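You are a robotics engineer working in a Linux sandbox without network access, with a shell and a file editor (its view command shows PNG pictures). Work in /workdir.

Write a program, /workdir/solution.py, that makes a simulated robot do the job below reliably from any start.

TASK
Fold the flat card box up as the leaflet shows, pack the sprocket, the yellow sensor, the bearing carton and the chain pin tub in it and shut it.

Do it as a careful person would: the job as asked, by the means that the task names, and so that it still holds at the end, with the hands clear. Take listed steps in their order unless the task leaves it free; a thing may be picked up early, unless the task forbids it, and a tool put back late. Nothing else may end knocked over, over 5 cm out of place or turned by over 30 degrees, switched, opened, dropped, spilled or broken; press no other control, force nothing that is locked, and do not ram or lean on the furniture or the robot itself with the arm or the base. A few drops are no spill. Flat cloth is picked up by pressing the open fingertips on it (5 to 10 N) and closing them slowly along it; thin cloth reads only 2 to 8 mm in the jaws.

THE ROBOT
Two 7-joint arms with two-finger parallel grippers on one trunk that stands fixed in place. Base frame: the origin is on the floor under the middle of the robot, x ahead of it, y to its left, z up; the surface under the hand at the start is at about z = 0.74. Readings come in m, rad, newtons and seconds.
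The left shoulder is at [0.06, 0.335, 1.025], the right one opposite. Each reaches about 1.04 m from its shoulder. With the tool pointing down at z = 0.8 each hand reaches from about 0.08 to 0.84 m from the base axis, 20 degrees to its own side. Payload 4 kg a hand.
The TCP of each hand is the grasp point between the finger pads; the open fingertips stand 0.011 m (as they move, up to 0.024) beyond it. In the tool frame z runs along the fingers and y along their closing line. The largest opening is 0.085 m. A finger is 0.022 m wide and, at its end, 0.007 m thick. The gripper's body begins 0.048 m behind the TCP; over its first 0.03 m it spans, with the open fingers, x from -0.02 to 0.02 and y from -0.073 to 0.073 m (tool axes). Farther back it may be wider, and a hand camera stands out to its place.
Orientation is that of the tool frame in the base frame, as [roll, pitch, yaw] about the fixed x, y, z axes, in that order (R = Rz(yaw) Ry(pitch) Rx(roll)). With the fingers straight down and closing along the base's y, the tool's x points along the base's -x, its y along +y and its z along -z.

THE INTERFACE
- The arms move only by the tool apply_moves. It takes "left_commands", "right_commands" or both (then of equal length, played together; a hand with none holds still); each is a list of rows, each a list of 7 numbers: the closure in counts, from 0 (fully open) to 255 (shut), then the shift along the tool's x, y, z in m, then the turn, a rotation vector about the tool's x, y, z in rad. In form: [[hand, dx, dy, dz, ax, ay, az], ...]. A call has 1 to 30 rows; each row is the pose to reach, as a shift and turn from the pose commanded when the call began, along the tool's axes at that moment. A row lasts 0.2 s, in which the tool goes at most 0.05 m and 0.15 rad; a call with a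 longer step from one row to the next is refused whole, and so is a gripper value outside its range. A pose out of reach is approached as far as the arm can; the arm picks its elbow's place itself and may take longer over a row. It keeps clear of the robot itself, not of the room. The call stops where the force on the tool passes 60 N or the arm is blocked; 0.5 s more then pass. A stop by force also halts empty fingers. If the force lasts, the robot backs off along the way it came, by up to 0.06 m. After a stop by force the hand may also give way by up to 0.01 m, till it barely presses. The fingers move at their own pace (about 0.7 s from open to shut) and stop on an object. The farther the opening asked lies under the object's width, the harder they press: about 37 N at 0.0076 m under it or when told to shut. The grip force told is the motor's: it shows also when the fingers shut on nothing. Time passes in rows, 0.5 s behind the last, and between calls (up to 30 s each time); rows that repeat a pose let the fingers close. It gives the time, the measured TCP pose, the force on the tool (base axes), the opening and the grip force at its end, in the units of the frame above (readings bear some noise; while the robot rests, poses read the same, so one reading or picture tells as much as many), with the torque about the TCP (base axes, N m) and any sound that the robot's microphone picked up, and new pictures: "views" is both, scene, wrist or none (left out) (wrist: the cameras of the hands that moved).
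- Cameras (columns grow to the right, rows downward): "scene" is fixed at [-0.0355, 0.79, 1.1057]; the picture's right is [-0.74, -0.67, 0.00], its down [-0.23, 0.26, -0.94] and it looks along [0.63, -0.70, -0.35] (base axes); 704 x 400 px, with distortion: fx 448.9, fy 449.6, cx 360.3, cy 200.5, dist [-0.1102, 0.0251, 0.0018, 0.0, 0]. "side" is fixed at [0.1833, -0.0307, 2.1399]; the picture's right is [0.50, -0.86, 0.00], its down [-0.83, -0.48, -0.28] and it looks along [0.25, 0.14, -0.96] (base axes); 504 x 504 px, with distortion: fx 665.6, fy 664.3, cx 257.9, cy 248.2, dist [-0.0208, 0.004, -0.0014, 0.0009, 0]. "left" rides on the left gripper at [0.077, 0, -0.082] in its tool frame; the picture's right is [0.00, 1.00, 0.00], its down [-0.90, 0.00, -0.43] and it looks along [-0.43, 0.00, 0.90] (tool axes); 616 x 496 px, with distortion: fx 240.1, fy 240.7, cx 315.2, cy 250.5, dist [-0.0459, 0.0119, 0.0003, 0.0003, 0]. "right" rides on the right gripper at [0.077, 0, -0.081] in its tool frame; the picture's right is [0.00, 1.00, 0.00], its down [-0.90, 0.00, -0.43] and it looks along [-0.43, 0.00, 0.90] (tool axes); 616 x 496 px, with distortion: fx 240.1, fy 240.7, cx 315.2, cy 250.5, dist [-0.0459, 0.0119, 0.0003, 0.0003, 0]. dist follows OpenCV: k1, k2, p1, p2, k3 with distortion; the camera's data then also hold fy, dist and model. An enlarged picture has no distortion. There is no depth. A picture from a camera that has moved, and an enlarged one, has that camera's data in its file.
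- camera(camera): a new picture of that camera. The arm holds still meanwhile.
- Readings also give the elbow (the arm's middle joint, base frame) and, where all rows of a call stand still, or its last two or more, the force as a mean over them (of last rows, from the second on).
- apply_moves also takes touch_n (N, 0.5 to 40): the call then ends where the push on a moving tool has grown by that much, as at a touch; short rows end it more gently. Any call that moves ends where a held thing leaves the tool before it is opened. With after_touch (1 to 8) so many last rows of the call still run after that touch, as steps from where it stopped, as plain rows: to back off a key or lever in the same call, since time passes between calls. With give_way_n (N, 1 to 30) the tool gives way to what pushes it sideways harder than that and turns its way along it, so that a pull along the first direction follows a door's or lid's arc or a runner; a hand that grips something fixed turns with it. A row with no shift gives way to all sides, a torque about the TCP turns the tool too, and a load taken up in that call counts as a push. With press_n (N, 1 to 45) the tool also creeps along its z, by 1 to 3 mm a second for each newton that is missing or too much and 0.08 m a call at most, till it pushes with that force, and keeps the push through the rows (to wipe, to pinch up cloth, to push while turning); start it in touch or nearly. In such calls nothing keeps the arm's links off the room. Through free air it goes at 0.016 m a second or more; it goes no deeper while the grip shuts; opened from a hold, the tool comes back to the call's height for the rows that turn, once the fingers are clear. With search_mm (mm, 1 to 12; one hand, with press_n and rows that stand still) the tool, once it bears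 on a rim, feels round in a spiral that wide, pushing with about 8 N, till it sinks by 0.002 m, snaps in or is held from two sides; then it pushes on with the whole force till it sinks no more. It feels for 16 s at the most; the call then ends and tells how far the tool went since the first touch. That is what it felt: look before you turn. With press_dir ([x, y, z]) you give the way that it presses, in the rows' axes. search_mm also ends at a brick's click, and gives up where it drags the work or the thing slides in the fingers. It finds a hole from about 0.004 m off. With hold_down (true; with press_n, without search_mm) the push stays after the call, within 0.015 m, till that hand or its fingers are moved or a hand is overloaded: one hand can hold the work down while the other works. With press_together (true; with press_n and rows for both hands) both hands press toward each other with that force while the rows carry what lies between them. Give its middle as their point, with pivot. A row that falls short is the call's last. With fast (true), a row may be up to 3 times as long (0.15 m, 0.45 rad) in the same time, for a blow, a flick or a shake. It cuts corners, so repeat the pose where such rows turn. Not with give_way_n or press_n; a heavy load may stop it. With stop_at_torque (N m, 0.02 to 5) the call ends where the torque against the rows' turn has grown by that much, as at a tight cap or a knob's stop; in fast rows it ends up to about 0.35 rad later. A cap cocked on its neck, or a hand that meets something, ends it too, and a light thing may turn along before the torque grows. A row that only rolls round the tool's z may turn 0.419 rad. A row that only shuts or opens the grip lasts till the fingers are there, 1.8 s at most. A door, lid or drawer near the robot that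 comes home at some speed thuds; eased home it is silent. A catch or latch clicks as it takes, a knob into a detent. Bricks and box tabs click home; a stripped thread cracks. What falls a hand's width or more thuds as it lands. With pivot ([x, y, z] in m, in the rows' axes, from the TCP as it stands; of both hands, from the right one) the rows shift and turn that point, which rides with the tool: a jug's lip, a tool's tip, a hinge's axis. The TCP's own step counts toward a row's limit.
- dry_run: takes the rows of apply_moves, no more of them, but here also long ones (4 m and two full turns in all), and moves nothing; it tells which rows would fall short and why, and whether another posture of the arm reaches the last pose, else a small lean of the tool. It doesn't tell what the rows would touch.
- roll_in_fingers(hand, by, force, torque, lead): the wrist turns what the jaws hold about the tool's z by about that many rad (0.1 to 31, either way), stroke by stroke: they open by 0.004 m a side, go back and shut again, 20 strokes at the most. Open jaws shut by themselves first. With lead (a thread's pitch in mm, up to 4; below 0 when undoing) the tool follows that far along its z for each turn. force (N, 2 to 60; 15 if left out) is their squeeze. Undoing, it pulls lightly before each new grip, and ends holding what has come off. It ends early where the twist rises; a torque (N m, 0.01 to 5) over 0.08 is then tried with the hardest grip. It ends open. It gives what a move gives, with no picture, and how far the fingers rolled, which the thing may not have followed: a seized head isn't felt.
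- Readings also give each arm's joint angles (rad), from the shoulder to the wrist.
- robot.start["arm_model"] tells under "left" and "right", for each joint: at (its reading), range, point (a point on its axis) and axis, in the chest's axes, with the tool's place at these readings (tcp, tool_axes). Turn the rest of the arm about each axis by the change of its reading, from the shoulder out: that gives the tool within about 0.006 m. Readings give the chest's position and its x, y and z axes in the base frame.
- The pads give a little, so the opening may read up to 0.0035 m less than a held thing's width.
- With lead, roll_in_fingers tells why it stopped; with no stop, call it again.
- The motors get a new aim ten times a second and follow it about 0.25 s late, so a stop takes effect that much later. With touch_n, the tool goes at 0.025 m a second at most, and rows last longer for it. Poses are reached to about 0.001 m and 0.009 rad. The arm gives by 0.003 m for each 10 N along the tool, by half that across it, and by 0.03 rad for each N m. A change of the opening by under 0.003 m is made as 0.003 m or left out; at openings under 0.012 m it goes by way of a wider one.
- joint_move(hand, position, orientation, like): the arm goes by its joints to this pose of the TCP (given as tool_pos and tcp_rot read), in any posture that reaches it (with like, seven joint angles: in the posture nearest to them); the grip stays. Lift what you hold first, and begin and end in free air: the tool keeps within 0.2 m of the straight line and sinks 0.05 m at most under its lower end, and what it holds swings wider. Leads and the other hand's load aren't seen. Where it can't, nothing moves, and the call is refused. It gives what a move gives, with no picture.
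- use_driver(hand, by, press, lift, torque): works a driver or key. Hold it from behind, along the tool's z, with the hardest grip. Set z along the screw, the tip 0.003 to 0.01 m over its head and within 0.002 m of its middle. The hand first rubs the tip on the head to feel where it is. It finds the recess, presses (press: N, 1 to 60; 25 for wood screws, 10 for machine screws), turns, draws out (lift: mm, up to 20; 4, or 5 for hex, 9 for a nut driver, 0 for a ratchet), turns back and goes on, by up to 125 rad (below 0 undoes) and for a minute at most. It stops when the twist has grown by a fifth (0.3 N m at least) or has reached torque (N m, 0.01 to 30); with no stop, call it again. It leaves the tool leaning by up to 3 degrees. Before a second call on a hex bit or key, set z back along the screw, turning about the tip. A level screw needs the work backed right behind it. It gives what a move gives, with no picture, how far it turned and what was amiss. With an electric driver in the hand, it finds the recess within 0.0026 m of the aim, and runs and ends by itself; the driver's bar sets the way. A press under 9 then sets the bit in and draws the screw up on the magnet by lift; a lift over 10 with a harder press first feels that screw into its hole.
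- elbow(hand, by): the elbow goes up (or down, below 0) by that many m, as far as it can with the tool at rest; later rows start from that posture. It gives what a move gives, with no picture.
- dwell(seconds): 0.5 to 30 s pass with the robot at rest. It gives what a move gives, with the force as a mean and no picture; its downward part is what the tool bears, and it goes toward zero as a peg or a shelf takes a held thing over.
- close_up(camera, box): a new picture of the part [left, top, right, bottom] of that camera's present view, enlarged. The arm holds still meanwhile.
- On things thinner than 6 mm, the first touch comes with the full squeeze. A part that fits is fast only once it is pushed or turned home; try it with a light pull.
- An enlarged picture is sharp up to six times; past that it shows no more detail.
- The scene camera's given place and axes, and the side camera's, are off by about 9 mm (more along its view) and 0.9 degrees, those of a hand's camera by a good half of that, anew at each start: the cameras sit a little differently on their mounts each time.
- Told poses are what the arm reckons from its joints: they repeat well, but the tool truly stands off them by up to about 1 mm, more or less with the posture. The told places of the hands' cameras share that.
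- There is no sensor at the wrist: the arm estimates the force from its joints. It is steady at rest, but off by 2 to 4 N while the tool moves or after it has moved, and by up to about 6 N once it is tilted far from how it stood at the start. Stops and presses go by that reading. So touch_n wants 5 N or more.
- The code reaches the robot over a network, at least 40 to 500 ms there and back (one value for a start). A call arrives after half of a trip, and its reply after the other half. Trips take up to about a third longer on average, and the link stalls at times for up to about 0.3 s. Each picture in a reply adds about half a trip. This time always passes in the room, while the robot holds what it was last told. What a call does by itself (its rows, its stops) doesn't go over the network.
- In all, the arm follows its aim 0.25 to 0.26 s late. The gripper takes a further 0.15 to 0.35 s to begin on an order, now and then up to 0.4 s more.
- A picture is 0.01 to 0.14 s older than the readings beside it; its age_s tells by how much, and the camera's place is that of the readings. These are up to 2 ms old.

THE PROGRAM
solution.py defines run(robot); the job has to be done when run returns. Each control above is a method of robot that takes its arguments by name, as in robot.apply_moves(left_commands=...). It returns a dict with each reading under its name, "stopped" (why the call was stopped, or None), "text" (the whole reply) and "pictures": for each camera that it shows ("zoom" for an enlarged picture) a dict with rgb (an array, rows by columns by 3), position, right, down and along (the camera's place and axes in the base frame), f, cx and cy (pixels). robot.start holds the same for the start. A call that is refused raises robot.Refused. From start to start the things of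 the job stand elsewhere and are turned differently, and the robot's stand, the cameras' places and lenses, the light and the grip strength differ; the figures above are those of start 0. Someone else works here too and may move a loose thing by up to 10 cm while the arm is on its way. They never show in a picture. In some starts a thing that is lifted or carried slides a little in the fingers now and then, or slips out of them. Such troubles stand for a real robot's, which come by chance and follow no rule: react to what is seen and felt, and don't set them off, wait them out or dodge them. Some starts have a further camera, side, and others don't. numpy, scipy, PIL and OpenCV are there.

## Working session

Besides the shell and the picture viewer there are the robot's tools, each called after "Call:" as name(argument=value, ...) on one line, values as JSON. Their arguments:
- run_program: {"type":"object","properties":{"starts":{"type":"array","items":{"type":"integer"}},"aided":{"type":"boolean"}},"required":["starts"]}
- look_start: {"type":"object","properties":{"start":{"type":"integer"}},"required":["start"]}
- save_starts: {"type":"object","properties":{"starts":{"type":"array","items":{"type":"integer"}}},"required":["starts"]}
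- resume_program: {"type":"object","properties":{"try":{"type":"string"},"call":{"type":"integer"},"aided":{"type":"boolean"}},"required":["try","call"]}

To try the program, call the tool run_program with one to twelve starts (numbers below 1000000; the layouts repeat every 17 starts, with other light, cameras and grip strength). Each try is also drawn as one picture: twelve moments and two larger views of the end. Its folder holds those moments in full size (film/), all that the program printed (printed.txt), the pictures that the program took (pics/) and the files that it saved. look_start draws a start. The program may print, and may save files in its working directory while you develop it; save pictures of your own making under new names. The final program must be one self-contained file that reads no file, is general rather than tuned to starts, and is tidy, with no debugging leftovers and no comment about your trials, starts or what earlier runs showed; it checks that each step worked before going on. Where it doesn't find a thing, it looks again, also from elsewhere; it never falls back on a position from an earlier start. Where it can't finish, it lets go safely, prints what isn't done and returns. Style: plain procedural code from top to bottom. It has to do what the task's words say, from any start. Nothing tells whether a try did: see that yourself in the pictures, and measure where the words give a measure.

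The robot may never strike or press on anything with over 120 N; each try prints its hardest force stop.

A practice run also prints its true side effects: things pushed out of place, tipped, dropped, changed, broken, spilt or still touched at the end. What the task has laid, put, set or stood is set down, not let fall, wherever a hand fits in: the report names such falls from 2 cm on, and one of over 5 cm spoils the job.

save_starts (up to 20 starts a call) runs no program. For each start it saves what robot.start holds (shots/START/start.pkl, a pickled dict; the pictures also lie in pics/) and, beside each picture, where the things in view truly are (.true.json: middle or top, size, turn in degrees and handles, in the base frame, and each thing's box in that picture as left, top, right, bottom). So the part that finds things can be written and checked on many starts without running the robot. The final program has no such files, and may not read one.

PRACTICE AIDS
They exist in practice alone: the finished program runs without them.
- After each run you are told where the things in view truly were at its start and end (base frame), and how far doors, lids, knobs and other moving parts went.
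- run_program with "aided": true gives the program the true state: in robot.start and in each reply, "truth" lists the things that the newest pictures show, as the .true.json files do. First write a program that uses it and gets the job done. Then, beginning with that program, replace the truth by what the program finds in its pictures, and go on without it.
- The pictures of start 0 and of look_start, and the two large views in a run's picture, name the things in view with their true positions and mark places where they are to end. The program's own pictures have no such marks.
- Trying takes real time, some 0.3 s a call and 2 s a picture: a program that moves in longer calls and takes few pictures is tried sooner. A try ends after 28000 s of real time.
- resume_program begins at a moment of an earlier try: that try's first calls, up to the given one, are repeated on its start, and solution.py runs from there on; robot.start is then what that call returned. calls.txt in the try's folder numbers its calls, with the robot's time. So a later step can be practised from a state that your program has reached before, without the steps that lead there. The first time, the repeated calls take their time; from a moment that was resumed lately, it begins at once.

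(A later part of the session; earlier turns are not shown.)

```bash
cd /workdir && ./sm; cat runs/075*/log.txt | grep " put " | grep -o "z[-0-9.]*$" | tr '\n' ' '
```

```text
== 075_start136 slides 2 gaps ['17.6', '9.2'] clicks 2 NS:0,16,85 FS:0,19,82,84 NBE:96 FBE:103 NFE:94 FFE:108 WT:13 FW:45,89,1,28,89 NW:-1,10,91 tuck:-1,0,0,10,62 BW:30
== 075_start137 slides 2 gaps ['18.8', '9.3'] clicks 2 NS:-1,0,0,15,86 FS:-1,18,82,84 NBE:98 FBE:103 NFE:93 FFE:100 WT:16 FW:45,89,0,27,90 NW:-1,11,92 tuck:-2,11,61 BW:30
    #206  STOP 25 (right hand): left; 
    #209  STOP 7 (right hand): left; 
    #359  STOP 15 (right hand): left; 
    #360 put chain pin tub False z63.4
    #364 carry chain pin tub False to [571. 60.] off [ 145. -329.] 
== 075_start139 slides 2 gaps ['17.2', '42.4', '15.6', '43.6', '14.8'] clicks 2 NS:-2,-1,-1,15,86 FS:0,20,82,84 NBE:90 FBE:97 NFE:104 FFE:103 WT:20 FW:44,43,43,91,0,28,89 NW:0,12,92 tuck:0,0,0,9,61 BW:28
    #223  STOP 24 (right hand): left; 
    #241  STOP 18 (right hand): left; 
== 075_start141 slides 2 gaps ['17.6', '9.2'] clicks 2 NS:0,13,85 FS:0,17,82,85 NBE:92 FBE:104 NFE:98 FFE:104 WT:13 FW:48,90,0,26,90 NW:-1,13,92 tuck:-2,8,59 BW:31
    #191  STOP 18 (right hand): left; 
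    #192  STOP 4 (right hand): left; 
== 075_start143 slides 2 gaps ['14.5'] clicks 2 NS:-1,11,85 FS:0,18,83,85 NBE:96 FBE:99 NFE:97 FFE:100 WT:14 FW:44,89,-1,29,91 NW:-1,12,91 tuck:0,11,60 BW:28
== 075_start145 slides 2 gaps ['16.1', '42.8', '14.4'] clicks 2 NS:0,0,0,16,86 FS:-1,23,82,84 NBE:91 FBE:100 NFE:98 FFE:103 WT:23 FW:42,43,87,0,0,0,0,1,28,94 NW:-1,12,92 tuck:-3,9,64 BW:29
    #212  STOP 18 (right hand): left; 
    #213  STOP 7 (right hand): left; 
    #379 pick bearing carton False w72.0 g1 
    #383 carry bearing carton False to [466. 101.] off [ 15. -369.] 
    #464  says: stops so far: 1, the hardest at 65 N stopped in row 14 (left hand): 
    #465  says: stops so far: 1, the hardest at 65 N
    #466  says: stops so far: 1, the hardest at 65 N
    #467  says: stops so far: 1, the hardest at 65 N
    #468  says: stops so far: 1, the hardest at 65 N
    #469  says: stops so far: 1, the hardest at 65 N
    #471  says: stops so far: 1, the hardest at 65 N
    #472  says: stops so far: 1, the hardest at 65 N
    #473  says: stops so far: 1, the hardest at 65 N
    #474  says: stops so far: 2, the hardest at 66 N stopped in row 15 (left hand): 
    #475  says: stops so far: 2, the hardest at 66 N
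    #476  says: stops so far: 2, the hardest at 66 N
    #477  says: stops so far: 2, the hardest at 66 N
    #478  says: stops so far: 2, the hardest at 66 N
z0.8 z10.5 z6.3 z0.6 z1.0 z0.6 z-3.1 z1.9 z8.6 z0.1 z63.4 z1.2 z-2.7 z-2.9 z0.9 z5.6 z1.0 z0.9 z-2.0 z-3.0 z0.5 z4.9 z1.4 z2.0 z-2.6 z0.9 z4.7 z0.6 z2.0 z0.3 z0.4 z4.8 z1.2 z1.6 
```

```bash
cd /workdir && ls && cat mk lg sm && wc -l dev/*.py && ls -d tries/* 2>/dev/null | tail -20
```

```text
__pycache__
bak
dev
lg
log.txt
mk
mos
pics
runs
shots
sm
solution.py
start0
tile
tmp
#!/usr/bin/env python3
# mk [run call] : dev build ; mk final
import sys,glob,pickle,py_compile
a=sys.argv[1:]
parts=sorted(glob.glob('/workdir/dev/p[0-9]_*.py'))
src=''.join(open(p).read() for p in parts)
if a==['final']:
    import re; src=re.sub(r'(?m)^\s*ts\(.*\n','',src)
else:
    src+=open('/workdir/dev/probe.py').read()
    if len(a)==2:
        f=open(f'/workdir/runs/{a[0]}/states.pkl','rb'); got=None
        try:
            while True:
                n,s=pickle.load(f)
                if n==int(a[1]): got=(n,s)
        except EOFError: pass
        assert got; src+='_RESUME = %r\n'%pickle.dumps(got)
    if a!=['probe']: src+=open('/workdir/dev/r1.py').read()
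open('/workdir/solution.py','w').write(src); py_compile.compile('/workdir/solution.py',doraise=True); print('ok')
#!/bin/bash
# lg [run prefix] [from pattern] [max lines]
cd /workdir; n=$(ls -d runs/* | tail -1 | cut -d/ -f2 | cut -d_ -f1); [ -n "$1" ] && n=$1; for d in runs/${n}*; do echo "== $d"; cat $d/log.txt | sed 's/\[ */[/g; s/  */ /g; s/\. / /g; s/\.\]/]/g; s/\.0\([],]\)/\1/g; s/says: stopped in row/STOP/; s/the held thing left the tool/left/; s/the force on the tool changed.*/touch/' | cut -c1-200 | sed -n "/${2:-.}/,\$p" | head -${3:-500}; grep -v "^$" $d/printed.txt | tail -2 | cut -c1-200; done
#!/usr/bin/env python3
# sm [run prefix] : compact summary of unusual events
import sys,glob,re
runs=sorted(glob.glob('/workdir/runs/*')); n=sys.argv[1] if sys.argv[1:] else runs[-1].split('/')[-1][:3]
for d in sorted(glob.glob(f'/workdir/runs/{n}*')):
    L=open(d+'/log.txt').read().split('\n'); out=[]; ang={}
    for l in L:
        t=l.split(' ',2)
        if len(t)<3: continue
        m=t[2]
        if m.startswith('inspect'):
            for k,v in re.findall(r'(\w+)~(-?[\d.]+)',m): ang.setdefault(k,[]).append(str(round(float(v))))
        if 'LOST' in m or 'RAISED' in m or ' False' in m or 'out of reach' in m or 'force stop' in m or ('says' in m and 'click' not in m and 'force on the tool changed' not in m): out.append(t[0]+' '+re.sub(r'\s+',' ',m)[:75].replace('says: stopped in row','STOP').replace('the held thing left the tool','left'))
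    gaps=[re.search(r'w([\d.]+)',l).group(1) for l in L if re.search(r' (shut|upright) r tip',l)]
    print('==',d.split('/')[-1],'slides',sum('inspect r' in l for l in L[:next((i for i,l in enumerate(L) if 'NS~' in l),0)]),'gaps',gaps,'clicks',sum(l.count('click') for l in L),' '.join(k+':'+','.join(v) for k,v in ang.items()))
    for o in out: print('   ',o)
   20 dev/c1.py
   16 dev/e1.py
   22 dev/e2.py
   19 dev/e3.py
   34 dev/e4.py
   16 dev/e5.py
   69 dev/fold1.py
   49 dev/fold2.py
   61 dev/fold3.py
   61 dev/fold4.py
   22 dev/kin.py
   28 dev/lay.py
  166 dev/lib0.py
  144 dev/lib1.py
   35 dev/off.py
   14 dev/ortho.py
  226 dev/p1_arm.py
  252 dev/p2_see.py
  303 dev/p3_table.py
  352 dev/p4_fold.py
   67 dev/probe.py
   17 dev/r1.py
 1993 total
```

```bash
cd /workdir && cat dev/p4_fold.py
```

```text
# ---------------------------------------------------------------- folding

def other(hand):
    return HANDS[1 - HANDS.index(hand)]


def hold_down(hand, spot, lean, toward, v, *creases):
    """Hold the card down at `spot` with a leaning hand, and look at the box from over `v` with the other."""
    state['hold'] = hand, spot, lean, toward, v
    rotation = aim(0, lean, toward)
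    for _ in range(TRIES):
        if (abs(state['frame'] - state['goal']) > (30, 35, 10)).any():
            bring_into_place()
        stand_aside(other(hand))
        rise(hand)
        move(hand, [tip([*spot, CLEAR], rotation), tip([*spot, 60], rotation)])
        free = not move(hand, [tip([*spot, 14], rotation)], touch_n=10)['stopped']
        if free:
            press(hand, 40, -UP, [shifted(hand)] * 4, hold_down=True)
        if inspect(other(hand), v, *creases) and free:
            return
    raise RuntimeError('the box is not where the hands expect it')


def measure(*creases):
    """Look at the held box again and return the smallest angle of the named creases."""
    if not inspect(other(state['hold'][0]), state['hold'][-1], *creases):
        hold_down(*state['hold'], *creases)
    return min(state['angles'][crease] for crease in creases)


def on_flap(flap, distance, height):
    """The pose with the tip of the outer finger's pad at `distance` out from a flap's crease and at `height`."""
    crease, out, _, opening, lean = flap
    return tip(crease + distance * out + height * UP, aim(90 * abs(out[0]), lean, heading(out)), opening, pad=-out)


def lift_edge(hand, flap, angle):
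    """Press a rubber pad against the edge of a flat flap and take it up by `angle`, so that it stays a little open."""
    _, out, width, _, _ = flap
    move(hand, [on_flap(flap, width + 7, CLEAR), on_flap(flap, width + 7, 5)])
    move(hand, [on_flap(flap, width + 7, -1), on_flap(flap, width + 2, 0), on_flap(flap, width - 4.5, 0)], step=4)
    arc = [shifted(hand, width * (sin(a) * UP - (1 - cos(a)) * out)) for a in np.arange(3, angle + 1, 3)]
    press(hand, 15, -out, [shifted(hand)] * 6 + arc)
    wait(1.5)
    move(hand, [on_flap(flap, width + 12, width * sin(angle))])
    sync(hand)


def push_over(hand, flap, angle, seconds):
    """Get under the edge of a flap that stands a little open and bend it to `angle` for a while, as card springs back."""
    width = flap[2]
    radius = width - 9
    move(hand, [on_flap(flap, width + 12, CLEAR), on_flap(flap, width + 12, 15), on_flap(flap, width + 12, 2)])
    up = [on_flap(flap, width * cos(a) - 1, np.clip(width * sin(a) - 10, 2, radius)) for a in range(15, 80, 10)]
    over = [on_flap(flap, radius * cos(a) + 1.5 * sin(a), 1.5 + radius * sin(a) - 1.5 * cos(a)) for a in np.linspace(85, angle, 6)]
    move(hand, up + over, step=12)
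    wait(seconds)
    ts(hand, 'held')
    move(hand, over[::-1] + [on_flap(flap, 20, radius), on_flap(flap, 20, CLEAR)], step=20)


def fold_flap(name, along, width, hold, over, seconds, least):
    """Stand a flap up with the left hand while the right one holds the card down beside it."""
    _, crease, out, _ = PANELS[name]
    flap = (vec(crease[0], crease[1] + along, 0), out, width, 56, 6)
    state['loose'] |= {child for child in PANELS if PANELS[child][0] == name}
    hold_down('right', *hold, np.clip(flap[0][1] + 25, 60, 270), name)
    for attempt in range(TRIES):
        if state['angles'][name] < least - 20:
            lift_edge('left', flap, 39)
            measure(name)
        push_over('left', flap, over + 3 * attempt, seconds)
        if measure(name) >= least:
            return
    raise RuntimeError(f'the {name} does not stay up')


def fold_ear(hand, side, end):
    """Sweep an ear in with the inner finger and run on along the wall, which bends the ear right back."""
    def at(u, v, z=16):
        return tip([side * u, end * v, z], aim(90), 27, pad=vec(-side, 0, 0))

    move(hand, [at(155, 135, CLEAR), at(155, 135, 30), at(155, 135)])
    move(hand, [at(103, 128), at(103, 96), at(97.5, 88), at(97.5, 38)], step=12)
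    wait(2.5)
    move(hand, [at(98, 104), at(98, 112, 30), at(98, 112, CLEAR)], step=20)


def fold_ears(hand, end):
    """Fold in the two ears at the back (end 1) or at the front (end -1)."""
    ears = {side: f'{name} {"back" if end > 0 else "front"} ear' for side, name in ((-1, 'near'), (1, 'far'))}
    hold_down(other(hand), (0, -115 * end), 30, -90 * end, 50 * end)
    for _ in range(TRIES):
        for side, ear in ears.items():
            if state['angles'].get(ear, 0) < 70:
                fold_ear(hand, side, end)
                state['angles'][ear] = 86
        if measure(*ears.values()) >= 70:
            return
    raise RuntimeError('the ears do not stay folded in')


def at_front(inward, height, lean, opening, pad=None):
    """A pose of the right hand at `inward` from the front wall's crease, with the wrist leant out by `lean`."""
    return tip([15, inward - 91.5, height], aim(0, lean, -90), opening, pad)


def raise_front():
    """Push the lifted inner wall upright, pinch it and carry it up, which bends the front wall's crease."""
    hand, inward = 'right', vec(0, 1, 0)
    move(hand, [at_front(-112, height, 8, 42, inward) for height in (CLEAR, 20, 6)])
    move(hand, [at_front(-98, 6, 8, 42, inward), at_front(-88, 18, 8, 42, inward), at_front(-72, 29, 0, 42, inward)], step=12)
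    move(hand, [at_front(-51, 27, 0, 0)] * 6)
    ts(hand, 'pinch')
    way = []
    for part in np.linspace(0, 1, 12)[1:]:
        wall, top, lean = 5 + 83 * part, 40 * part - 25, 20 * part
        way.append(at_front(-47.8 * cos(wall) + 7 * sin(top) + 15 * sin(lean), 1.5 + 47.8 * sin(wall) + 7 * cos(top) + 15 * cos(lean), -lean, 0))
    move(hand, way)
    wait(6)
    move(hand, [shifted(hand, opening=42)] * 4 + [at_front(-30, 75, 0, 42), at_front(-35, 115, 0, 42), at_front(-110, 115, 15, 42)], step=25)
    sync(hand)
    state['angles'].update({'wall top': 32, 'inner wall': 5})


def roll_front():
    """Stand the front wall up with the outer finger, roll the inner wall over the ears with the other and squeeze the two.

    If the inner wall's tabs stick on the floor, a squeeze at a slant bends it farther.
    """
    hand, outward = 'right', vec(0, -1, 0)
    move(hand, [at_front(-80, 130, 15, 55, outward), at_front(-80, 68, 40, 55, outward)])
    move(hand, [at_front(*place, outward) for place in ((-10, 72, 40, 55), (38, 73, 40, 55), (38, 54, 15, 46))], step=12)
    ts(hand, 'over')
    places = (36, 45, 15, 44), (31, 34, 10, 37), (21, 26, 5, 25), (13, 21, 0, 16)
    move(hand, [at_front(*place, outward) for place in places for _ in range(7)] + [at_front(3.5, 19, 0, 0)] * 6, step=8)
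    ts(hand, 'shut')
    if 15 < gap(hand) < 30:
        move(hand, [at_front(15, 17, 0, 34)] * 3 + [at_front(7, 16, -20, 46)] * 3 + [at_front(2, 17, -20, 0)] * 8, step=8)
        ts(hand, 'squeezed')
        move(hand, [at_front(3.5, 17, lean, 0) for lean in (-15, -10, -5, 0) for _ in range(3)])
        ts(hand, 'upright')
    return 6 < gap(hand) < 15


def seat_tabs():
    """Press on the doubled wall while the other hand eases and squeezes it, which walks its tabs into the floor's slots."""
    leant = aim(90, 32, 180)
    rise('left')
    move('left', [tip([-80, -55, CLEAR], leant), tip([-68, -86.5, 80], leant), tip([-68, -86.5, 63], leant)])
    press('left', 30, -UP, [shifted('left')] * 8, hold_down=True)
    for _ in range(2 * TRIES):
        grip('right', 13)
        grip('right', 0)
        if state['clicks'] >= 2:
            break
    ts('left', 'seated')
    grip('right', 30)
    press('left', 36, -UP, [shifted('left')] * 15)
    rise('right')
    stand_aside('left')


def hold_for_front():
    state['loose'] |= {'front wall', 'wall top', 'inner wall'}
    hold_down('left', (0, 55), 22, 90, -90)


def stand_front():
    hold_for_front()
    for attempt in range(TRIES):
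        if attempt == 0 or measure('wall top') < 12:
            lift_edge('right', (vec(0, -141, 0), vec(0, -1, 0), 50.5, 42, 8), 51)
            measure('wall top')
        raise_front()
        if measure('front wall') > 30:
            return
    raise RuntimeError('the front wall does not stay up')


def lock_front():
    for attempt in range(TRIES):
        hold_for_front()
        if roll_front():
            seat_tabs()
        else:
            grip('right', 70)
        state['angles'].update({'wall top': 90, 'inner wall': 90})
        inspect('right', -90, 'front wall')
        if state['angles']['front wall'] > 80 and (state['clicks'] >= 2 or attempt > 0):
            state['angles'].update({name: 90 for name in state['loose']})
            state['loose'].clear()
            return
        state['angles'].update({'wall top': 50, 'inner wall': 55})
    raise RuntimeError('the front wall does not lock')


def raise_lid():
    """Carry the lid up by its near wing, which bends the back wall's crease and leaves the lid half open."""
    def at(angle, opening=0, off=20, along=143.5):
        place = [-84.5, 91.5 + along * cos(angle) - off * sin(angle), 1.5 + along * sin(angle) + off * cos(angle)]
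        return tip(place, aim(90, 45 - angle, 90), opening)

    hand = 'left'
    for _ in range(TRIES):
        hold_down('right', (45, 5), 22, -60, 200)
        move(hand, [at(0, 30, 90, 200), at(0, 30)])
        move(hand, [at(0)] * 5)
        ts(hand, 'pinch')
        move(hand, [at(angle) for angle in range(4, 81, 4)])
        ts(hand, 'carry')
        wait(8)
        move(hand, [at(angle) for angle in (70, 60, 50, 42)] + [at(42, 30)] * 4 + [at(42, 30, 75)])
        sync(hand)
        rise(hand, 250)
        state['loose'].add('lid')
        if inspect(hand, 170, 'back wall', height=260) and state['angles']['back wall'] > 22:
            return
    raise RuntimeError('the lid does not stay up')


# ---------------------------------------------------------------- packing and shutting

# for each part: where it goes in the box, and a spin of the hand that leaves room for the fingers there
LAYOUT = {'sprocket': ((-39, 38), 45), 'yellow sensor': ((40, 42), 0),
          'bearing carton': ((-34, -36), 90), 'chain pin tub': ((40, -34), 45)}


def is_packed(name):
    """Whether a part is in the box, set down there or slipped into a corner where the fingers cannot get round it."""
    offset = abs(to_box(state['parts'][name][0])[:2])
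    return offset.max() < 62 and (name in state['packed'] or offset.min() > 68 - PARTS[name][0] / 2)


def pack():
    """Fill the back row first, so that no part is carried over another."""
    stand_aside('left')
    for _ in range(len(PARTS) + 2 * TRIES):
        if inspect('right', -10):
            seen = note_parts([state['view']])
            missing = [name for name in LAYOUT if name not in seen or not is_packed(name)]
            if not missing:
                return
            spot, spin = LAYOUT[missing[0]]
            if carry(missing[0], vec(*spot, 0), spin):
                state['packed'].add(missing[0])
    raise RuntimeError('not all parts are in the box')


def behind_lid(angle, radius=120):
    """The left fingers against the back of the lid, which is bent by `angle` from the upright back wall."""
    return tip([0, 102.5 - radius * sin(angle) + 1.5 * cos(angle), 49.5 + radius * cos(angle) + 1.5 * sin(angle)], aim(90))


def on_tuck(gape, bend, radius=33):
    """The right fingers against the tuck, bent by `bend`, while the lid is `gape` short of shut."""
    v = 91.5 - 170.5 * cos(gape) - radius * cos(bend - gape) - 1.5 * sin(bend - gape)
    z = 49.5 + 170.5 * sin(gape) - radius * sin(bend - gape) + 1.5 * cos(bend - gape)
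    return tip([0, v - 3.3, z + 5.6], aim(0, 60, -90))


def shut_lid(bend):
    """The left hand swings the lid over while the right one first backs the box and then steers the tuck in."""
    low = aim(0, 60, -90)
    move('right', [tip([0, -125, CLEAR], low), tip([0, -125, 33], low), tip([0, -97.5, 33], low)])
    rise('left', 220)
    move('left', [tip([0, 335, 220], aim(90)), tip([0, 335, 50], aim(90))])
    move('left', [tip([0, 103.5 + 218 * cos(a), 218 * sin(a) - 50 + a / 5], aim(90)) for a in range(25, 91, 5)], step=20)
    move('left', [behind_lid(a, np.interp(a, [0, 60], [140, 120])) for a in range(5, 69, 7)], step=12)
    ts('left', 'shut 68')
    move('right', [shifted('right', (0, -25, 5)), tip([0, -125, 88], low)])
    move('right', [on_tuck(22, angle) for angle in np.linspace(50, bend, 6)], step=8)
    ts('right', 'tuck')
    gapes = np.linspace(22, 12, 8)
    play({'left': [behind_lid(90 - gape) for gape in gapes],
          'right': [on_tuck(gape, bend, np.interp(gape, [12, 22], [27, 33])) for gape in gapes]})
    ts('right', 'in')
    move('right', [shifted('right', (0, -40, 10))], step=8)
    move('left', [behind_lid(angle) for angle in (82, 86, 90.6)], step=4, touch_n=20)
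    ts('left', 'down')
    wait(5)
    move('left', [shifted('left', 60 * UP)], step=10)


def shut_box():
    for attempt in range(TRIES):
        inspect('right', -30, height=260)
        shut_lid(110 + 6 * attempt)
        stand_aside('right')
        state['angles'].update({'back wall': 88, 'lid': 92, 'tuck': 87})
        state['loose'].clear()
        rise('left', 250)
        wait(5)
        shut = any(inspect('left', 0, u=50, height=230) for _ in range(2)) and likeliest_angle(state['view'], 'lid', range(0, 93, 2)) > 86
        stand_aside('left')
        if shut:
            return
        state['angles'].update({'back wall': 52, 'lid': 52, 'tuck': 64})
        state['loose'] = {'back wall', 'lid', 'tuck', 'near wing', 'far wing'}
    raise RuntimeError('the lid does not stay shut')


# ---------------------------------------------------------------- the job

STEPS = [('making room', make_room),
         ('the near side', fold_flap, 'near side', 10, 48, ((60, 0), 40, -70), 153, 15, 83),
         ('the far side', fold_flap, 'far side', 10, 48, ((-55, 0), 40, -90), 153, 15, 83),
         ('the back ears', fold_ears, 'left', 1),
         ('the front ears', fold_ears, 'right', -1),
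         ('standing the front wall up', stand_front),
         ('locking the front wall', lock_front),
         ('the near wing', fold_flap, 'near wing', 235, 40, ((55, 220), 40, -100), 162, 12, 88),
         ('the far wing', fold_flap, 'far wing', 235, 40, ((-50, 220), 40, -100), 162, 12, 88),
         ('the tuck', fold_flap, 'tuck', 0, 40, ((0, 190), 35, -100), 115, 8, 55),
         ('raising the lid', raise_lid),
         ('packing the parts', pack),
         ('shutting the box', shut_box)]


def let_go(hand):
    """Set down what the hand holds, open it and take it clear."""
    sync(hand)
    if state[hand][2] == 0 and gap(hand) > 1.5:
        if any(abs(gap(hand) - side) < 3 for size in PARTS.values() for side in size[:2]):
            move(hand, [shifted(hand, -fingertips(hand)[2] * UP)], touch_n=7)
        grip(hand, gap(hand) + 20)
    stand_aside(hand)


def succeeds(name, step, *arguments):
    try:
        step(*arguments)
        return True
    except (RuntimeError, state['robot'].Refused) as trouble:
        print(f'Trouble with {name}: {trouble}.')
        return False


def run(robot):
    begin(robot)
    for number, step in enumerate(STEPS):
        for _ in range(2):
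            if succeeds(*step):
                break
            for hand in sorted(HANDS, key=gap, reverse=True):
                succeeds(f'clearing the {hand} hand', let_go, hand)
        else:
            print(f'Not done: {", ".join(name for name, *_ in STEPS[number:])}.')
            return
    print('The box is folded, packed and shut.')
```

```bash
cd /workdir && cat dev/p1_arm.py
```

```text
"""Fold a flat card box, pack four parts in it and shut it.

Lengths are in mm and angles in degrees. Places are given in the box's frame: its origin is on
the table under the middle of the box's floor, v points to the lid, u to the right of that and z up.
A pose is (place of the TCP, rotation matrix, opening of the jaws) in the robot's base frame.
"""
import re

import cv2
import numpy as np
from scipy.optimize import least_squares
from scipy.spatial.transform import Rotation

HANDS = ('left', 'right')
UP = np.array([0.0, 0.0, 1.0])
TABLE = 740.0
SHOULDER = {'left': np.array([60.0, 335.0, 1025.0]), 'right': np.array([60.0, -335.0, 1025.0])}
ARM_SPAN = (265, 690)   # nearest and farthest that the wrist is taken from the shoulder
HAND_LENGTH = 334       # from the wrist to the shut fingertips
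OPEN = 85
CLEAR = 90              # height at which the fingertips pass over the walls

state = {}


# ---------------------------------------------------------------- geometry

def vec(*values):
    return np.array(values, float)


def sin(angle):
    return np.sin(np.radians(angle))


def cos(angle):
    return np.cos(np.radians(angle))


def heading(direction):
    return np.degrees(np.arctan2(direction[1], direction[0]))


def turn(axis, angle):
    return Rotation.from_rotvec(np.radians(angle) * np.asarray(axis, float)).as_matrix()


def set_frame(x, y, yaw):
    state['frame'] = vec(x, y, yaw)


def axes():
    return turn(UP, state['frame'][2])


def to_base(place):
    return vec(*state['frame'][:2], TABLE) + np.asarray(place, float) @ axes().T


def to_box(place, frame=None):
    x, y, yaw = state['frame'] if frame is None else frame
    return (np.asarray(place, float) - vec(x, y, TABLE)) @ turn(UP, yaw)


def aim(spin=0.0, lean=0.0, toward=0.0):
    """Fingers down with the camera at heading `spin`, then leant so that the wrist goes to heading `toward`."""
    down = np.column_stack([[cos(spin), sin(spin), 0], [sin(spin), -cos(spin), 0], -UP])
    return turn([-sin(toward), cos(toward), 0], lean) @ down


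def finger_length(opening):
    """How far the fingertips stand beyond the TCP."""
    return 24.0 - 0.935 * (56.94 - np.sqrt(57.15 ** 2 - (opening / 2 - 4.9) ** 2))


def tip(place, rotation, opening=0, pad=None):
    """The pose with the middle between the fingertips at `place`, or the tip of the pad that faces along `pad`."""
    side = 0 if pad is None else np.sign(rotation[:, 1] @ pad)
    offset = side * opening / 2 * rotation[:, 1] - finger_length(opening) * rotation[:, 2]
    return to_base(np.asarray(place, float) + offset), axes() @ rotation, opening


def reaching(hand, place, spin=0.0, frames=None):
    """An aim that leans toward or away from the hand's shoulder as far as it takes to reach `place`, in each of `frames`."""
    shoulders = np.array([to_box(SHOULDER[hand], frame) for frame in frames or [state['frame']]])

    def strain(rotation):
        spans = np.linalg.norm(place - HAND_LENGTH * rotation[:, 2] - shoulders, axis=1)
        return max(0, ARM_SPAN[0] - spans.min(), spans.max() - ARM_SPAN[1])

    return min((aim(spin, lean, heading(shoulders.mean(0) - place)) for lean in sorted(range(-45, 46, 3), key=abs)), key=strain)


# ---------------------------------------------------------------- the arms

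def call(control, **arguments):
    reply = getattr(state['robot'], control)(**arguments)
    if 'clock' in reply:
        state['reading'] = reply
    state['clicks'] += reply['text'].count('click')
    return reply


def gap(hand):
    return 1000 * state['reading'][hand + '_grip_width']


def measured(hand):
    reading = state['reading']
    return 1000 * vec(*reading[hand + '_tool_pos']), Rotation.from_euler('xyz', reading[hand + '_tcp_rot']).as_matrix()


def sync(hand):
    """Take the measured pose as the one from which the next rows count."""
    state[hand] = (*measured(hand), state[hand][2])


def fingertips(hand):
    place, rotation = measured(hand)
    return to_box(place + finger_length(state[hand][2]) * rotation[:, 2])


def shifted(hand, shift=(0, 0, 0), opening=None):
    place, rotation, present = state[hand]
    return place + axes() @ vec(*shift), rotation, present if opening is None else opening


def lean_and_spin(hand, place, rotation):
    """Split a rotation so that the spin is counted from the arm's own heading and never winds the wrist up."""
    axis = np.cross(-UP, rotation[:, 2])
    lean = axis / max(np.linalg.norm(axis), 1e-9) * np.arctan2(np.linalg.norm(axis), -rotation[2, 2])
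    spin = heading(Rotation.from_rotvec(-lean).apply(rotation[:, 0]))
    middle = heading(place - 300 * rotation[:, 2] - SHOULDER[hand])
    return lean, middle + (spin - middle + 180) % 360 - 180


def in_steps(hand, way, step):
    """Poses at most `step` and 8 degrees apart that take the fingertips straight through those of `way`."""
    start, poses = state[hand], []
    for end in way:
        (lean0, spin0), (lean1, spin1) = lean_and_spin(hand, *start[:2]), lean_and_spin(hand, *end[:2])
        tip0, tip1 = (pose[0] + 24 * pose[1][:, 2] for pose in (start, end))
        angle = np.hypot(np.degrees(np.linalg.norm(lean1 - lean0)), spin1 - spin0)
        count = max(1, int(np.ceil(max(np.linalg.norm(end[0] - start[0]) / step, angle / 7.8) - 1e-6)))
        for part in np.arange(1, count + 1) / count:
            lean, spin = lean0 + (lean1 - lean0) * part, spin0 + (spin1 - spin0) * part
            rotation = Rotation.from_rotvec(lean).as_matrix() @ aim(spin)
            poses.append((tip0 + (tip1 - tip0) * part - 24 * rotation[:, 2], rotation, end[2]))
        start = end
    return poses


def play(poses, **options):
    """One call of apply_moves, with a list of poses for each hand that moves."""
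    for hand in poses:
        start, frame, _ = state[hand]
        options[hand + '_commands'] = [
            [int(round(255 * (1 - min(opening, OPEN) / OPEN))), *(frame.T @ (place - start) / 1000).tolist(),
             *Rotation.from_matrix(frame.T @ rotation).as_rotvec().tolist()] for place, rotation, opening in poses[hand]]
    reply = call('apply_moves', views='none', **options)
    reply['short'] = 'out of reach' in reply['text']
    for hand in poses:
        state[hand] = poses[hand][-1]
        if reply['stopped'] or reply['short'] or 'press_n' in options:
            sync(hand)
    return reply


def move(hand, way, step=40, **options):
    """Take one hand through the poses of `way`. A stop ends the move only where a touch was asked for."""
    poses = in_steps(hand, way, step)
    while poses:
        part, poses = poses[:30], poses[30:]
        reply = play({hand: part}, **options)
        stop = reply['stopped']
        if stop and 'held thing' in stop:
            row = int(re.search(r'row (\d+)', stop).group(1))
            poses = in_steps(hand, part[min(row, len(part) - 1):] + poses, 1.1 * step)
        elif stop and 'touch_n' in options:
            break
        elif stop or np.linalg.norm(state[hand][0] - part[-1][0]) > 15 and 'press_n' not in options:
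            raise RuntimeError(f'the {hand} hand could not finish a move ({stop or "out of reach"})')
    return reply


def press(hand, force, direction, way, **options):
    """Follow `way` while the hand pushes along `direction`."""
    along = state[hand][1].T @ axes() @ direction
    return move(hand, way, press_n=force, press_dir=along.tolist(), **options)


def grip(hand, opening):
    move(hand, [shifted(hand, opening=opening)])


def wait(seconds):
    call('dwell', seconds=seconds)


def rise(hand, height=CLEAR):
    """Go straight up. A hand that has been pressing is aimed deeper than it stands, so this may take two moves."""
    for _ in range(2):
        lack = height - fingertips(hand)[2]
        if lack > 5:
            play({hand: in_steps(hand, [shifted(hand, lack * UP)], 40)})
            sync(hand)


def get_ready():
    """Bring both arms into a posture from which the wrists can spin either way."""
    stands = {'left': ([0.42, 0.25, 1.0], [0.18, 0.2, -0.04, 1.79, 0.01, 1.15, -0.22]),
              'right': ([0.42, -0.2, 1.0], [0.3, 0.23, -0.06, 1.75, 0.01, 1.16, -0.36])}
    leftward = measured('left')[0][1] + measured('right')[0][1] > 0
    for hand in HANDS[::-1] if leftward else HANDS:
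        call('joint_move', hand=hand, position=stands[hand][0], orientation=[np.pi, 0, 0], like=stands[hand][1])
        sync(hand)


def begin(robot):
    state.clear()
    state.update(robot=robot, reading=robot.start, mount={hand: np.zeros(6) for hand in HANDS},
                 angles={}, loose=set(), parts={}, packed=set(), clicks=0)
    set_frame(0, 0, 0)
    for hand in HANDS:
        state[hand] = (*measured(hand), OPEN)
```

```bash
cd /workdir && cat dev/p2_see.py
```

```text
# ---------------------------------------------------------------- the box and the parts

CARD = 3.0


def mirrored(half):
    return half + [(-u, v) for u, v in half[::-1]]


def panels():
    """The blank as it lies flat: for each panel its parent, a point on its crease, the way out from there and its outline."""
    found = {
        'floor': (None, (0, 0), (0, 1), mirrored([(91.5, 91.5), (91.5, -91.5)])),
        'front wall': ('floor', (0, -91.5), (0, -1), mirrored([(93, -91.5), (93, -139.3)])),
        'wall top': ('front wall', (0, -139.3), (0, -1), mirrored([(88.5, -139.3), (88.5, -146.3)])),
        'inner wall': ('wall top', (0, -146.3), (0, -1), mirrored(
            [(88.5, -146.3), (86, -191.5), (67, -191.5), (65, -194.5), (34, -194.5), (32, -191.5)])),
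        'back wall': ('floor', (0, 91.5), (0, 1), mirrored([(93, 91.5), (93, 139.5)])),
        'lid': ('back wall', (0, 139.5), (0, 1), mirrored([(87.5, 139.5), (87.5, 310)])),
        'tuck': ('lid', (0, 310), (0, 1), mirrored([(82, 310), (72, 350)]))}
    for side, sign in (('near', -1), ('far', 1)):
        for name, parent, crease, out, outline in (
                ('side', 'floor', (91.5, 0), (1, 0), [(91.5, -88), (139.5, -88), (139.5, 88), (91.5, 88)]),
                ('front ear', side + ' side', (0, -88), (0, -1), [(94.5, -88), (137.5, -88), (137.5, -127), (128, -147), (94.5, -147)]),
                ('back ear', side + ' side', (0, 88), (0, 1), [(94.5, 88), (137.5, 88), (137.5, 123), (128, 143), (94.5, 143)]),
                ('wing', 'lid', (87, 0), (1, 0),
                 [(87, 145.5), (95, 147.5), (103, 152.5), (111, 161), (119, 174), (127, 189), (127, 288.5), (87, 305.5)])):
            found[f'{side} {name}'] = (parent, (sign * crease[0], crease[1]), (sign * out[0], out[1]),
                                       [(sign * u, v) for u, v in outline])
    return {name: (parent, vec(*crease, CARD / 2), vec(*out, 0), np.array([(u, v, CARD / 2) for u, v in outline]))
            for name, (parent, crease, out, outline) in found.items()}


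PANELS = panels()

# width, length and height of each part, and whether it is round
PARTS = {'sprocket': (52, 52, 24, True), 'yellow sensor': (32, 62, 21, False),
         'bearing carton': (52, 52, 20, False), 'chain pin tub': (48, 48, 27, True)}


def folded(angles):
    """The rotation and shift of each panel when the creases are bent by `angles`."""
    placed = {}
    for name, (parent, crease, out, _) in PANELS.items():
        rotation, shift = placed.get(parent, (np.eye(3), np.zeros(3)))
        bend = turn(np.cross(out, UP), angles[name]) if angles.get(name) else np.eye(3)
        placed[name] = rotation @ bend, shift + rotation @ (crease - bend @ crease)
    return placed


# ---------------------------------------------------------------- seeing

def look(hand):
    """A picture from a hand's camera, free of distortion and with its colours taken relative to the table's."""
    picture = call('camera', camera=hand)['pictures'][hand]
    lens = np.array([[picture['f'], 0, picture['cx']], [0, picture.get('fy', picture['f']), picture['cy']], [0, 0, 1]])
    rgb = cv2.undistort(np.ascontiguousarray(picture['rgb']), lens, vec(*picture.get('dist', [0] * 5)))
    rgb = cv2.GaussianBlur(rgb.astype(np.float32), (0, 0), 0.8) + 4
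    warmth = np.log(rgb[..., 0] / rgb[..., 2])
    lit = (rgb.mean(2) > 35) & (rgb[..., 1] < rgb[..., 2] * 1.2)
    bluest = lit & (warmth < np.percentile(warmth[lit], 10) + 0.15)
    rgb /= np.median(rgb[bluest], axis=0)
    return {'hand': hand, 'lens': lens, 'rgb': rgb, 'shows': colours(rgb), 'place': 1000 * vec(*picture['position']),
            'axes': np.column_stack([picture['right'], picture['down'], picture['along']])}


def colours(rgb):
    """Masks of what the pixels show."""
    red, green, blue = np.moveaxis(np.log(np.maximum(rgb, 0.01)), -1, 0)
    warmth, tint, light = red - blue, green - (red + blue) / 2, rgb.mean(-1)
    return {'table': (abs(warmth) < 0.17) & (abs(tint) < 0.07) & (light > 0.3),
            'card': (abs(warmth - 0.8) < 0.18) & (abs(tint - 0.04) < 0.1) & (light > 0.25),
            'brown': (warmth > 0.62) & (abs(tint + 0.07 - 0.15 * warmth) < 0.1),
            'yellow': (warmth > 0.9) & (tint > 0.17),
            'green': (warmth < 0.55) & (tint > 0.12) & (light > 0.25),
            'red': (warmth > 0.6) & (tint < -0.12),
            'cream': (abs(warmth - 0.5) < 0.12) & (abs(tint - 0.04) < 0.07) & (light > 1.1)}


def camera(view):
    """The camera's place and axes in the box's frame, with the error of its mount taken out."""
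    mount = state['mount'][view['hand']]
    return to_box(view['place'] + view['axes'] @ mount[:3]), axes().T @ view['axes'] @ turn(mount[3:], 1)


def project(view, points):
    place, frame = camera(view)
    seen = (points - place) @ frame
    return (seen / np.maximum(seen[..., 2:], 10) @ view['lens'].T)[..., :2]


def sample(image, pixels):
    return cv2.remap(image, pixels.astype(np.float32), None, cv2.INTER_LINEAR)


def ground(xs, ys, height=0.0):
    """A level grid of places in the base frame, one row for each x, given in the box's frame."""
    x, y = np.meshgrid(xs, ys, indexing='ij')
    return to_box(np.stack([x, y, np.full(x.shape, TABLE + height)], axis=-1))


def silhouette(view, angles, names=PANELS):
    """The pixels that the named panels cover when the creases are bent by `angles`."""
    covered = np.zeros(view['rgb'].shape[:2], np.uint8)
    placed = folded(angles)
    for name in names:
        rotation, shift = placed[name]
        for face in (-CARD / 2, CARD / 2):
            pixels = project(view, (PANELS[name][3] + face * UP) @ rotation.T + shift)
            cv2.fillPoly(covered, [np.round(16 * pixels).astype(np.int32)], 1, shift=4)
    return covered


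def edge_points(view, span):
    """Points on the box's outline, each with the pixel up to `span` away where card is seen to meet table."""
    eye = camera(view)[0]
    covered = silhouette(view, state['angles']).astype(np.float32)
    offsets = np.arange(-span - 5, span + 3.1, 0.5)
    found = []
    for name, (rotation, shift) in folded(state['angles']).items():
        corners = PANELS[name][3]
        points, normals = [], []
        for start, end in zip(corners, np.roll(corners, -1, axis=0)):
            count = int(np.linalg.norm(end - start) / 8)
            normal = np.cross(end - start, UP) / np.linalg.norm(end - start)
            points += [start + (end - start) * (k + 0.5) / count for k in range(count)]
            normals += [normal * np.sign(normal @ (start - corners.mean(0)))] * count
        points, normals = np.array(points), np.array(normals)
        to_eye = (eye - shift) @ rotation - points
        points[:, 2] += CARD / 2 * np.sign(to_eye[:, 2]) * ((to_eye * normals).sum(1) < 0)
        pixels, outer, ahead = (project(view, (points + step) @ rotation.T + shift) for step in (0, normals, np.cross(normals, UP)))
        across = (ahead - pixels)[:, ::-1] * [1, -1]
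        across *= np.sign(((outer - pixels) * across).sum(1, keepdims=True)) / (np.linalg.norm(across, axis=1, keepdims=True) + 1e-9)
        profile = sample(view['rgb'], pixels[:, None] + offsets[:, None] * across[:, None])
        shows, warmth = colours(profile), profile[..., 0] - profile[..., 2]
        drop = (warmth[:, 8:-8] - warmth[:, 12:-4]) * ((shows['card'][:, :-16] | shows['card'][:, 4:-12]) & shows['table'][:, 16:])
        best = drop.argmax(1)
        weight = drop ** 4 * (abs(np.arange(drop.shape[1]) - best[:, None]) < 4)
        offset = weight @ offsets[10:-6] / (weight.sum(1) + 1e-12)
        good = (drop.max(1) > 0.08) & (sample(covered, (pixels + 3 * across)[None])[0] == 0)
        if good.any():
            found.append((name, points[good], across[good], (pixels + offset[:, None] * across)[good]))
    return found


def fit(views, creases=(), spans=(8, 4, 3), mount=None):
    """Shift the box's model, bend the named creases and correct a camera's mount till the outline matches the pictures.

    Returns how many points of the outline agree.
    """
    start = vec(*state['frame'], *(state['angles'].get(name, 0) for name in creases), *(state['mount'][mount] if mount else ()))
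    doubt = vec(10, 10, 3, *[5] * len(creases), *([4, 4, 4, 0.5, 0.5, 0.5] if mount else ()))

    def misses(change, edges):
        values = start + change
        set_frame(*values[:3])
        state['angles'].update(zip(creases, values[3:]))
        if mount:
            state['mount'][mount] = values[-6:]
        placed = folded(state['angles'])
        return np.concatenate([[]] + [((project(view, points @ placed[name][0].T + placed[name][1]) - pixels) * across).sum(1)
                                      for view, (name, points, across, pixels) in edges])

    def costs(change, edges, scale):
        miss = misses(change, edges) / scale
        return np.concatenate([change / doubt, scale * np.sign(miss) * np.sqrt(np.log1p(miss ** 2))])

    change = np.zeros(len(start))
    for span in spans:
        edges = [(view, edge) for view in views for edge in edge_points(view, span)]
        change = least_squares(costs, change, args=(edges, span / 4), x_scale=doubt, max_nfev=12).x
        agreeing = int((abs(misses(change, edges)) < 1.5).sum())
    return agreeing


def overlap(view, angles):
    """How much more card than table the box covers in a picture when the creases are bent by `angles`."""
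    covered = silhouette(view, angles) > 0
    return int(view['shows']['card'][covered].sum()) - int(view['shows']['table'][covered].sum())


def likeliest_angle(view, crease, angles):
    return float(max(angles, key=lambda angle: overlap(view, {**state['angles'], crease: angle})))


def map_of(views, xs, ys):
    """How often each cell of a grid on the table is seen as card and as bare table."""
    seen = [colours(sample(view['rgb'], project(view, ground(xs, ys)))) for view in views]
    return sum(shows['card'] * 1 for shows in seen), sum(shows['table'] * 1 for shows in seen)


def find_box(views):
    """Search the whole table for the box, set the frame on it and tell whether it was found."""
    cell = 5
    xs, ys = np.arange(-200, 1300, cell), np.arange(-900, 1200, cell)
    card, table = map_of(views, xs, ys)
    gain = np.sign(card - table).astype(np.float32)
    outlines = [PANELS[name][3] @ rotation.T + shift for name, (rotation, shift) in folded(state['angles']).items()]
    matches = []
    for yaw in state['frame'][2] + np.arange(-42, 43, 3) if state['angles'] else range(-180, 180, 3):
        shape = np.zeros((161, 161), np.uint8)
        for outline in outlines:
            cv2.fillPoly(shape, [np.round((outline @ turn(UP, yaw).T)[:, 1::-1] / cell + 80).astype(np.int32)], 1)
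        template = 2.0 * shape - cv2.dilate(shape, np.ones((9, 9), np.uint8))
        _, score, _, (column, row) = cv2.minMaxLoc(cv2.matchTemplate(gain, template.astype(np.float32), cv2.TM_CCORR))
        matches.append((score / abs(template).sum(), xs[row + 80], ys[column + 80], yaw))
    score, x, y, yaw = max(matches)

    def fitness(frame):
        set_frame(*frame)
        return sum(overlap(view, state['angles']) for view in views)

    set_frame(*max(((x - shift * sin(yaw), y + shift * cos(yaw), yaw) for shift in range(-160, 161, 5)), key=fitness))
    return score > 0.4 and fit(views, spans=(10, 6)) > 40


def misplaced(view):
    """Whether the picture shows table where the box's firm panels should be."""
    covered = cv2.erode(silhouette(view, state['angles'], set(PANELS) - state['loose']), np.ones((5, 5), np.uint8))
    table = cv2.erode(view['shows']['table'].astype(np.uint8), np.ones((5, 5), np.uint8))
    return (covered & table).sum() > 0.015 * covered.sum()


def find_parts(view):
    """The parts that stand free in a picture: for each its place in the base frame, its yaw and how slanted the view of it is."""
    eye = to_base(camera(view)[0])
    xs, ys = (np.arange(-450, 450, 1.5) + middle for middle in eye[:2])
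    pixels = project(view, ground(xs, ys, 13))
    shows = colours(sample(view['rgb'], pixels))
    box = sample(cv2.dilate(silhouette(view, state['angles']), np.ones((9, 9), np.uint8)), pixels) > 0
    things = (~shows['table'] & ~(shows['brown'] & box)).astype(np.uint8)
    things = cv2.morphologyEx(things, cv2.MORPH_OPEN, cv2.getStructuringElement(cv2.MORPH_ELLIPSE, (3, 3)))
    found = {}
    for contour in cv2.findContours(things, cv2.RETR_LIST, cv2.CHAIN_APPROX_NONE)[0]:
        if not 1100 < cv2.contourArea(contour) * 1.5 ** 2 < 5200:
            continue
        blob = cv2.drawContours(np.zeros_like(things), [contour], 0, 1, -1)
        blob = cv2.morphologyEx(blob, cv2.MORPH_OPEN, np.ones((7, 7), np.uint8)) > 0
        if blob.sum() < 400:
            continue
        share = {colour: shows[colour][blob].mean() for colour in shows}
        name = ('yellow sensor' if share['yellow'] > 0.3 else 'chain pin tub' if share['red'] > 0.08 else
                'bearing carton' if share['green'] > 0.08 else 'sprocket' if share['cream'] > 0.2 else None)
        rows, columns = np.nonzero(blob)
        cells = np.column_stack([xs[rows], ys[columns]]).astype(np.float32)
        middle, sides, yaw = cv2.minAreaRect(cells)
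        if name and max(sides) < 90:
            slant = np.linalg.norm(middle - eye[:2]) / (eye[2] - TABLE)
            found[name] = (vec(*middle, TABLE), yaw if sides[0] < sides[1] else yaw + 90, slant)
    return found
```

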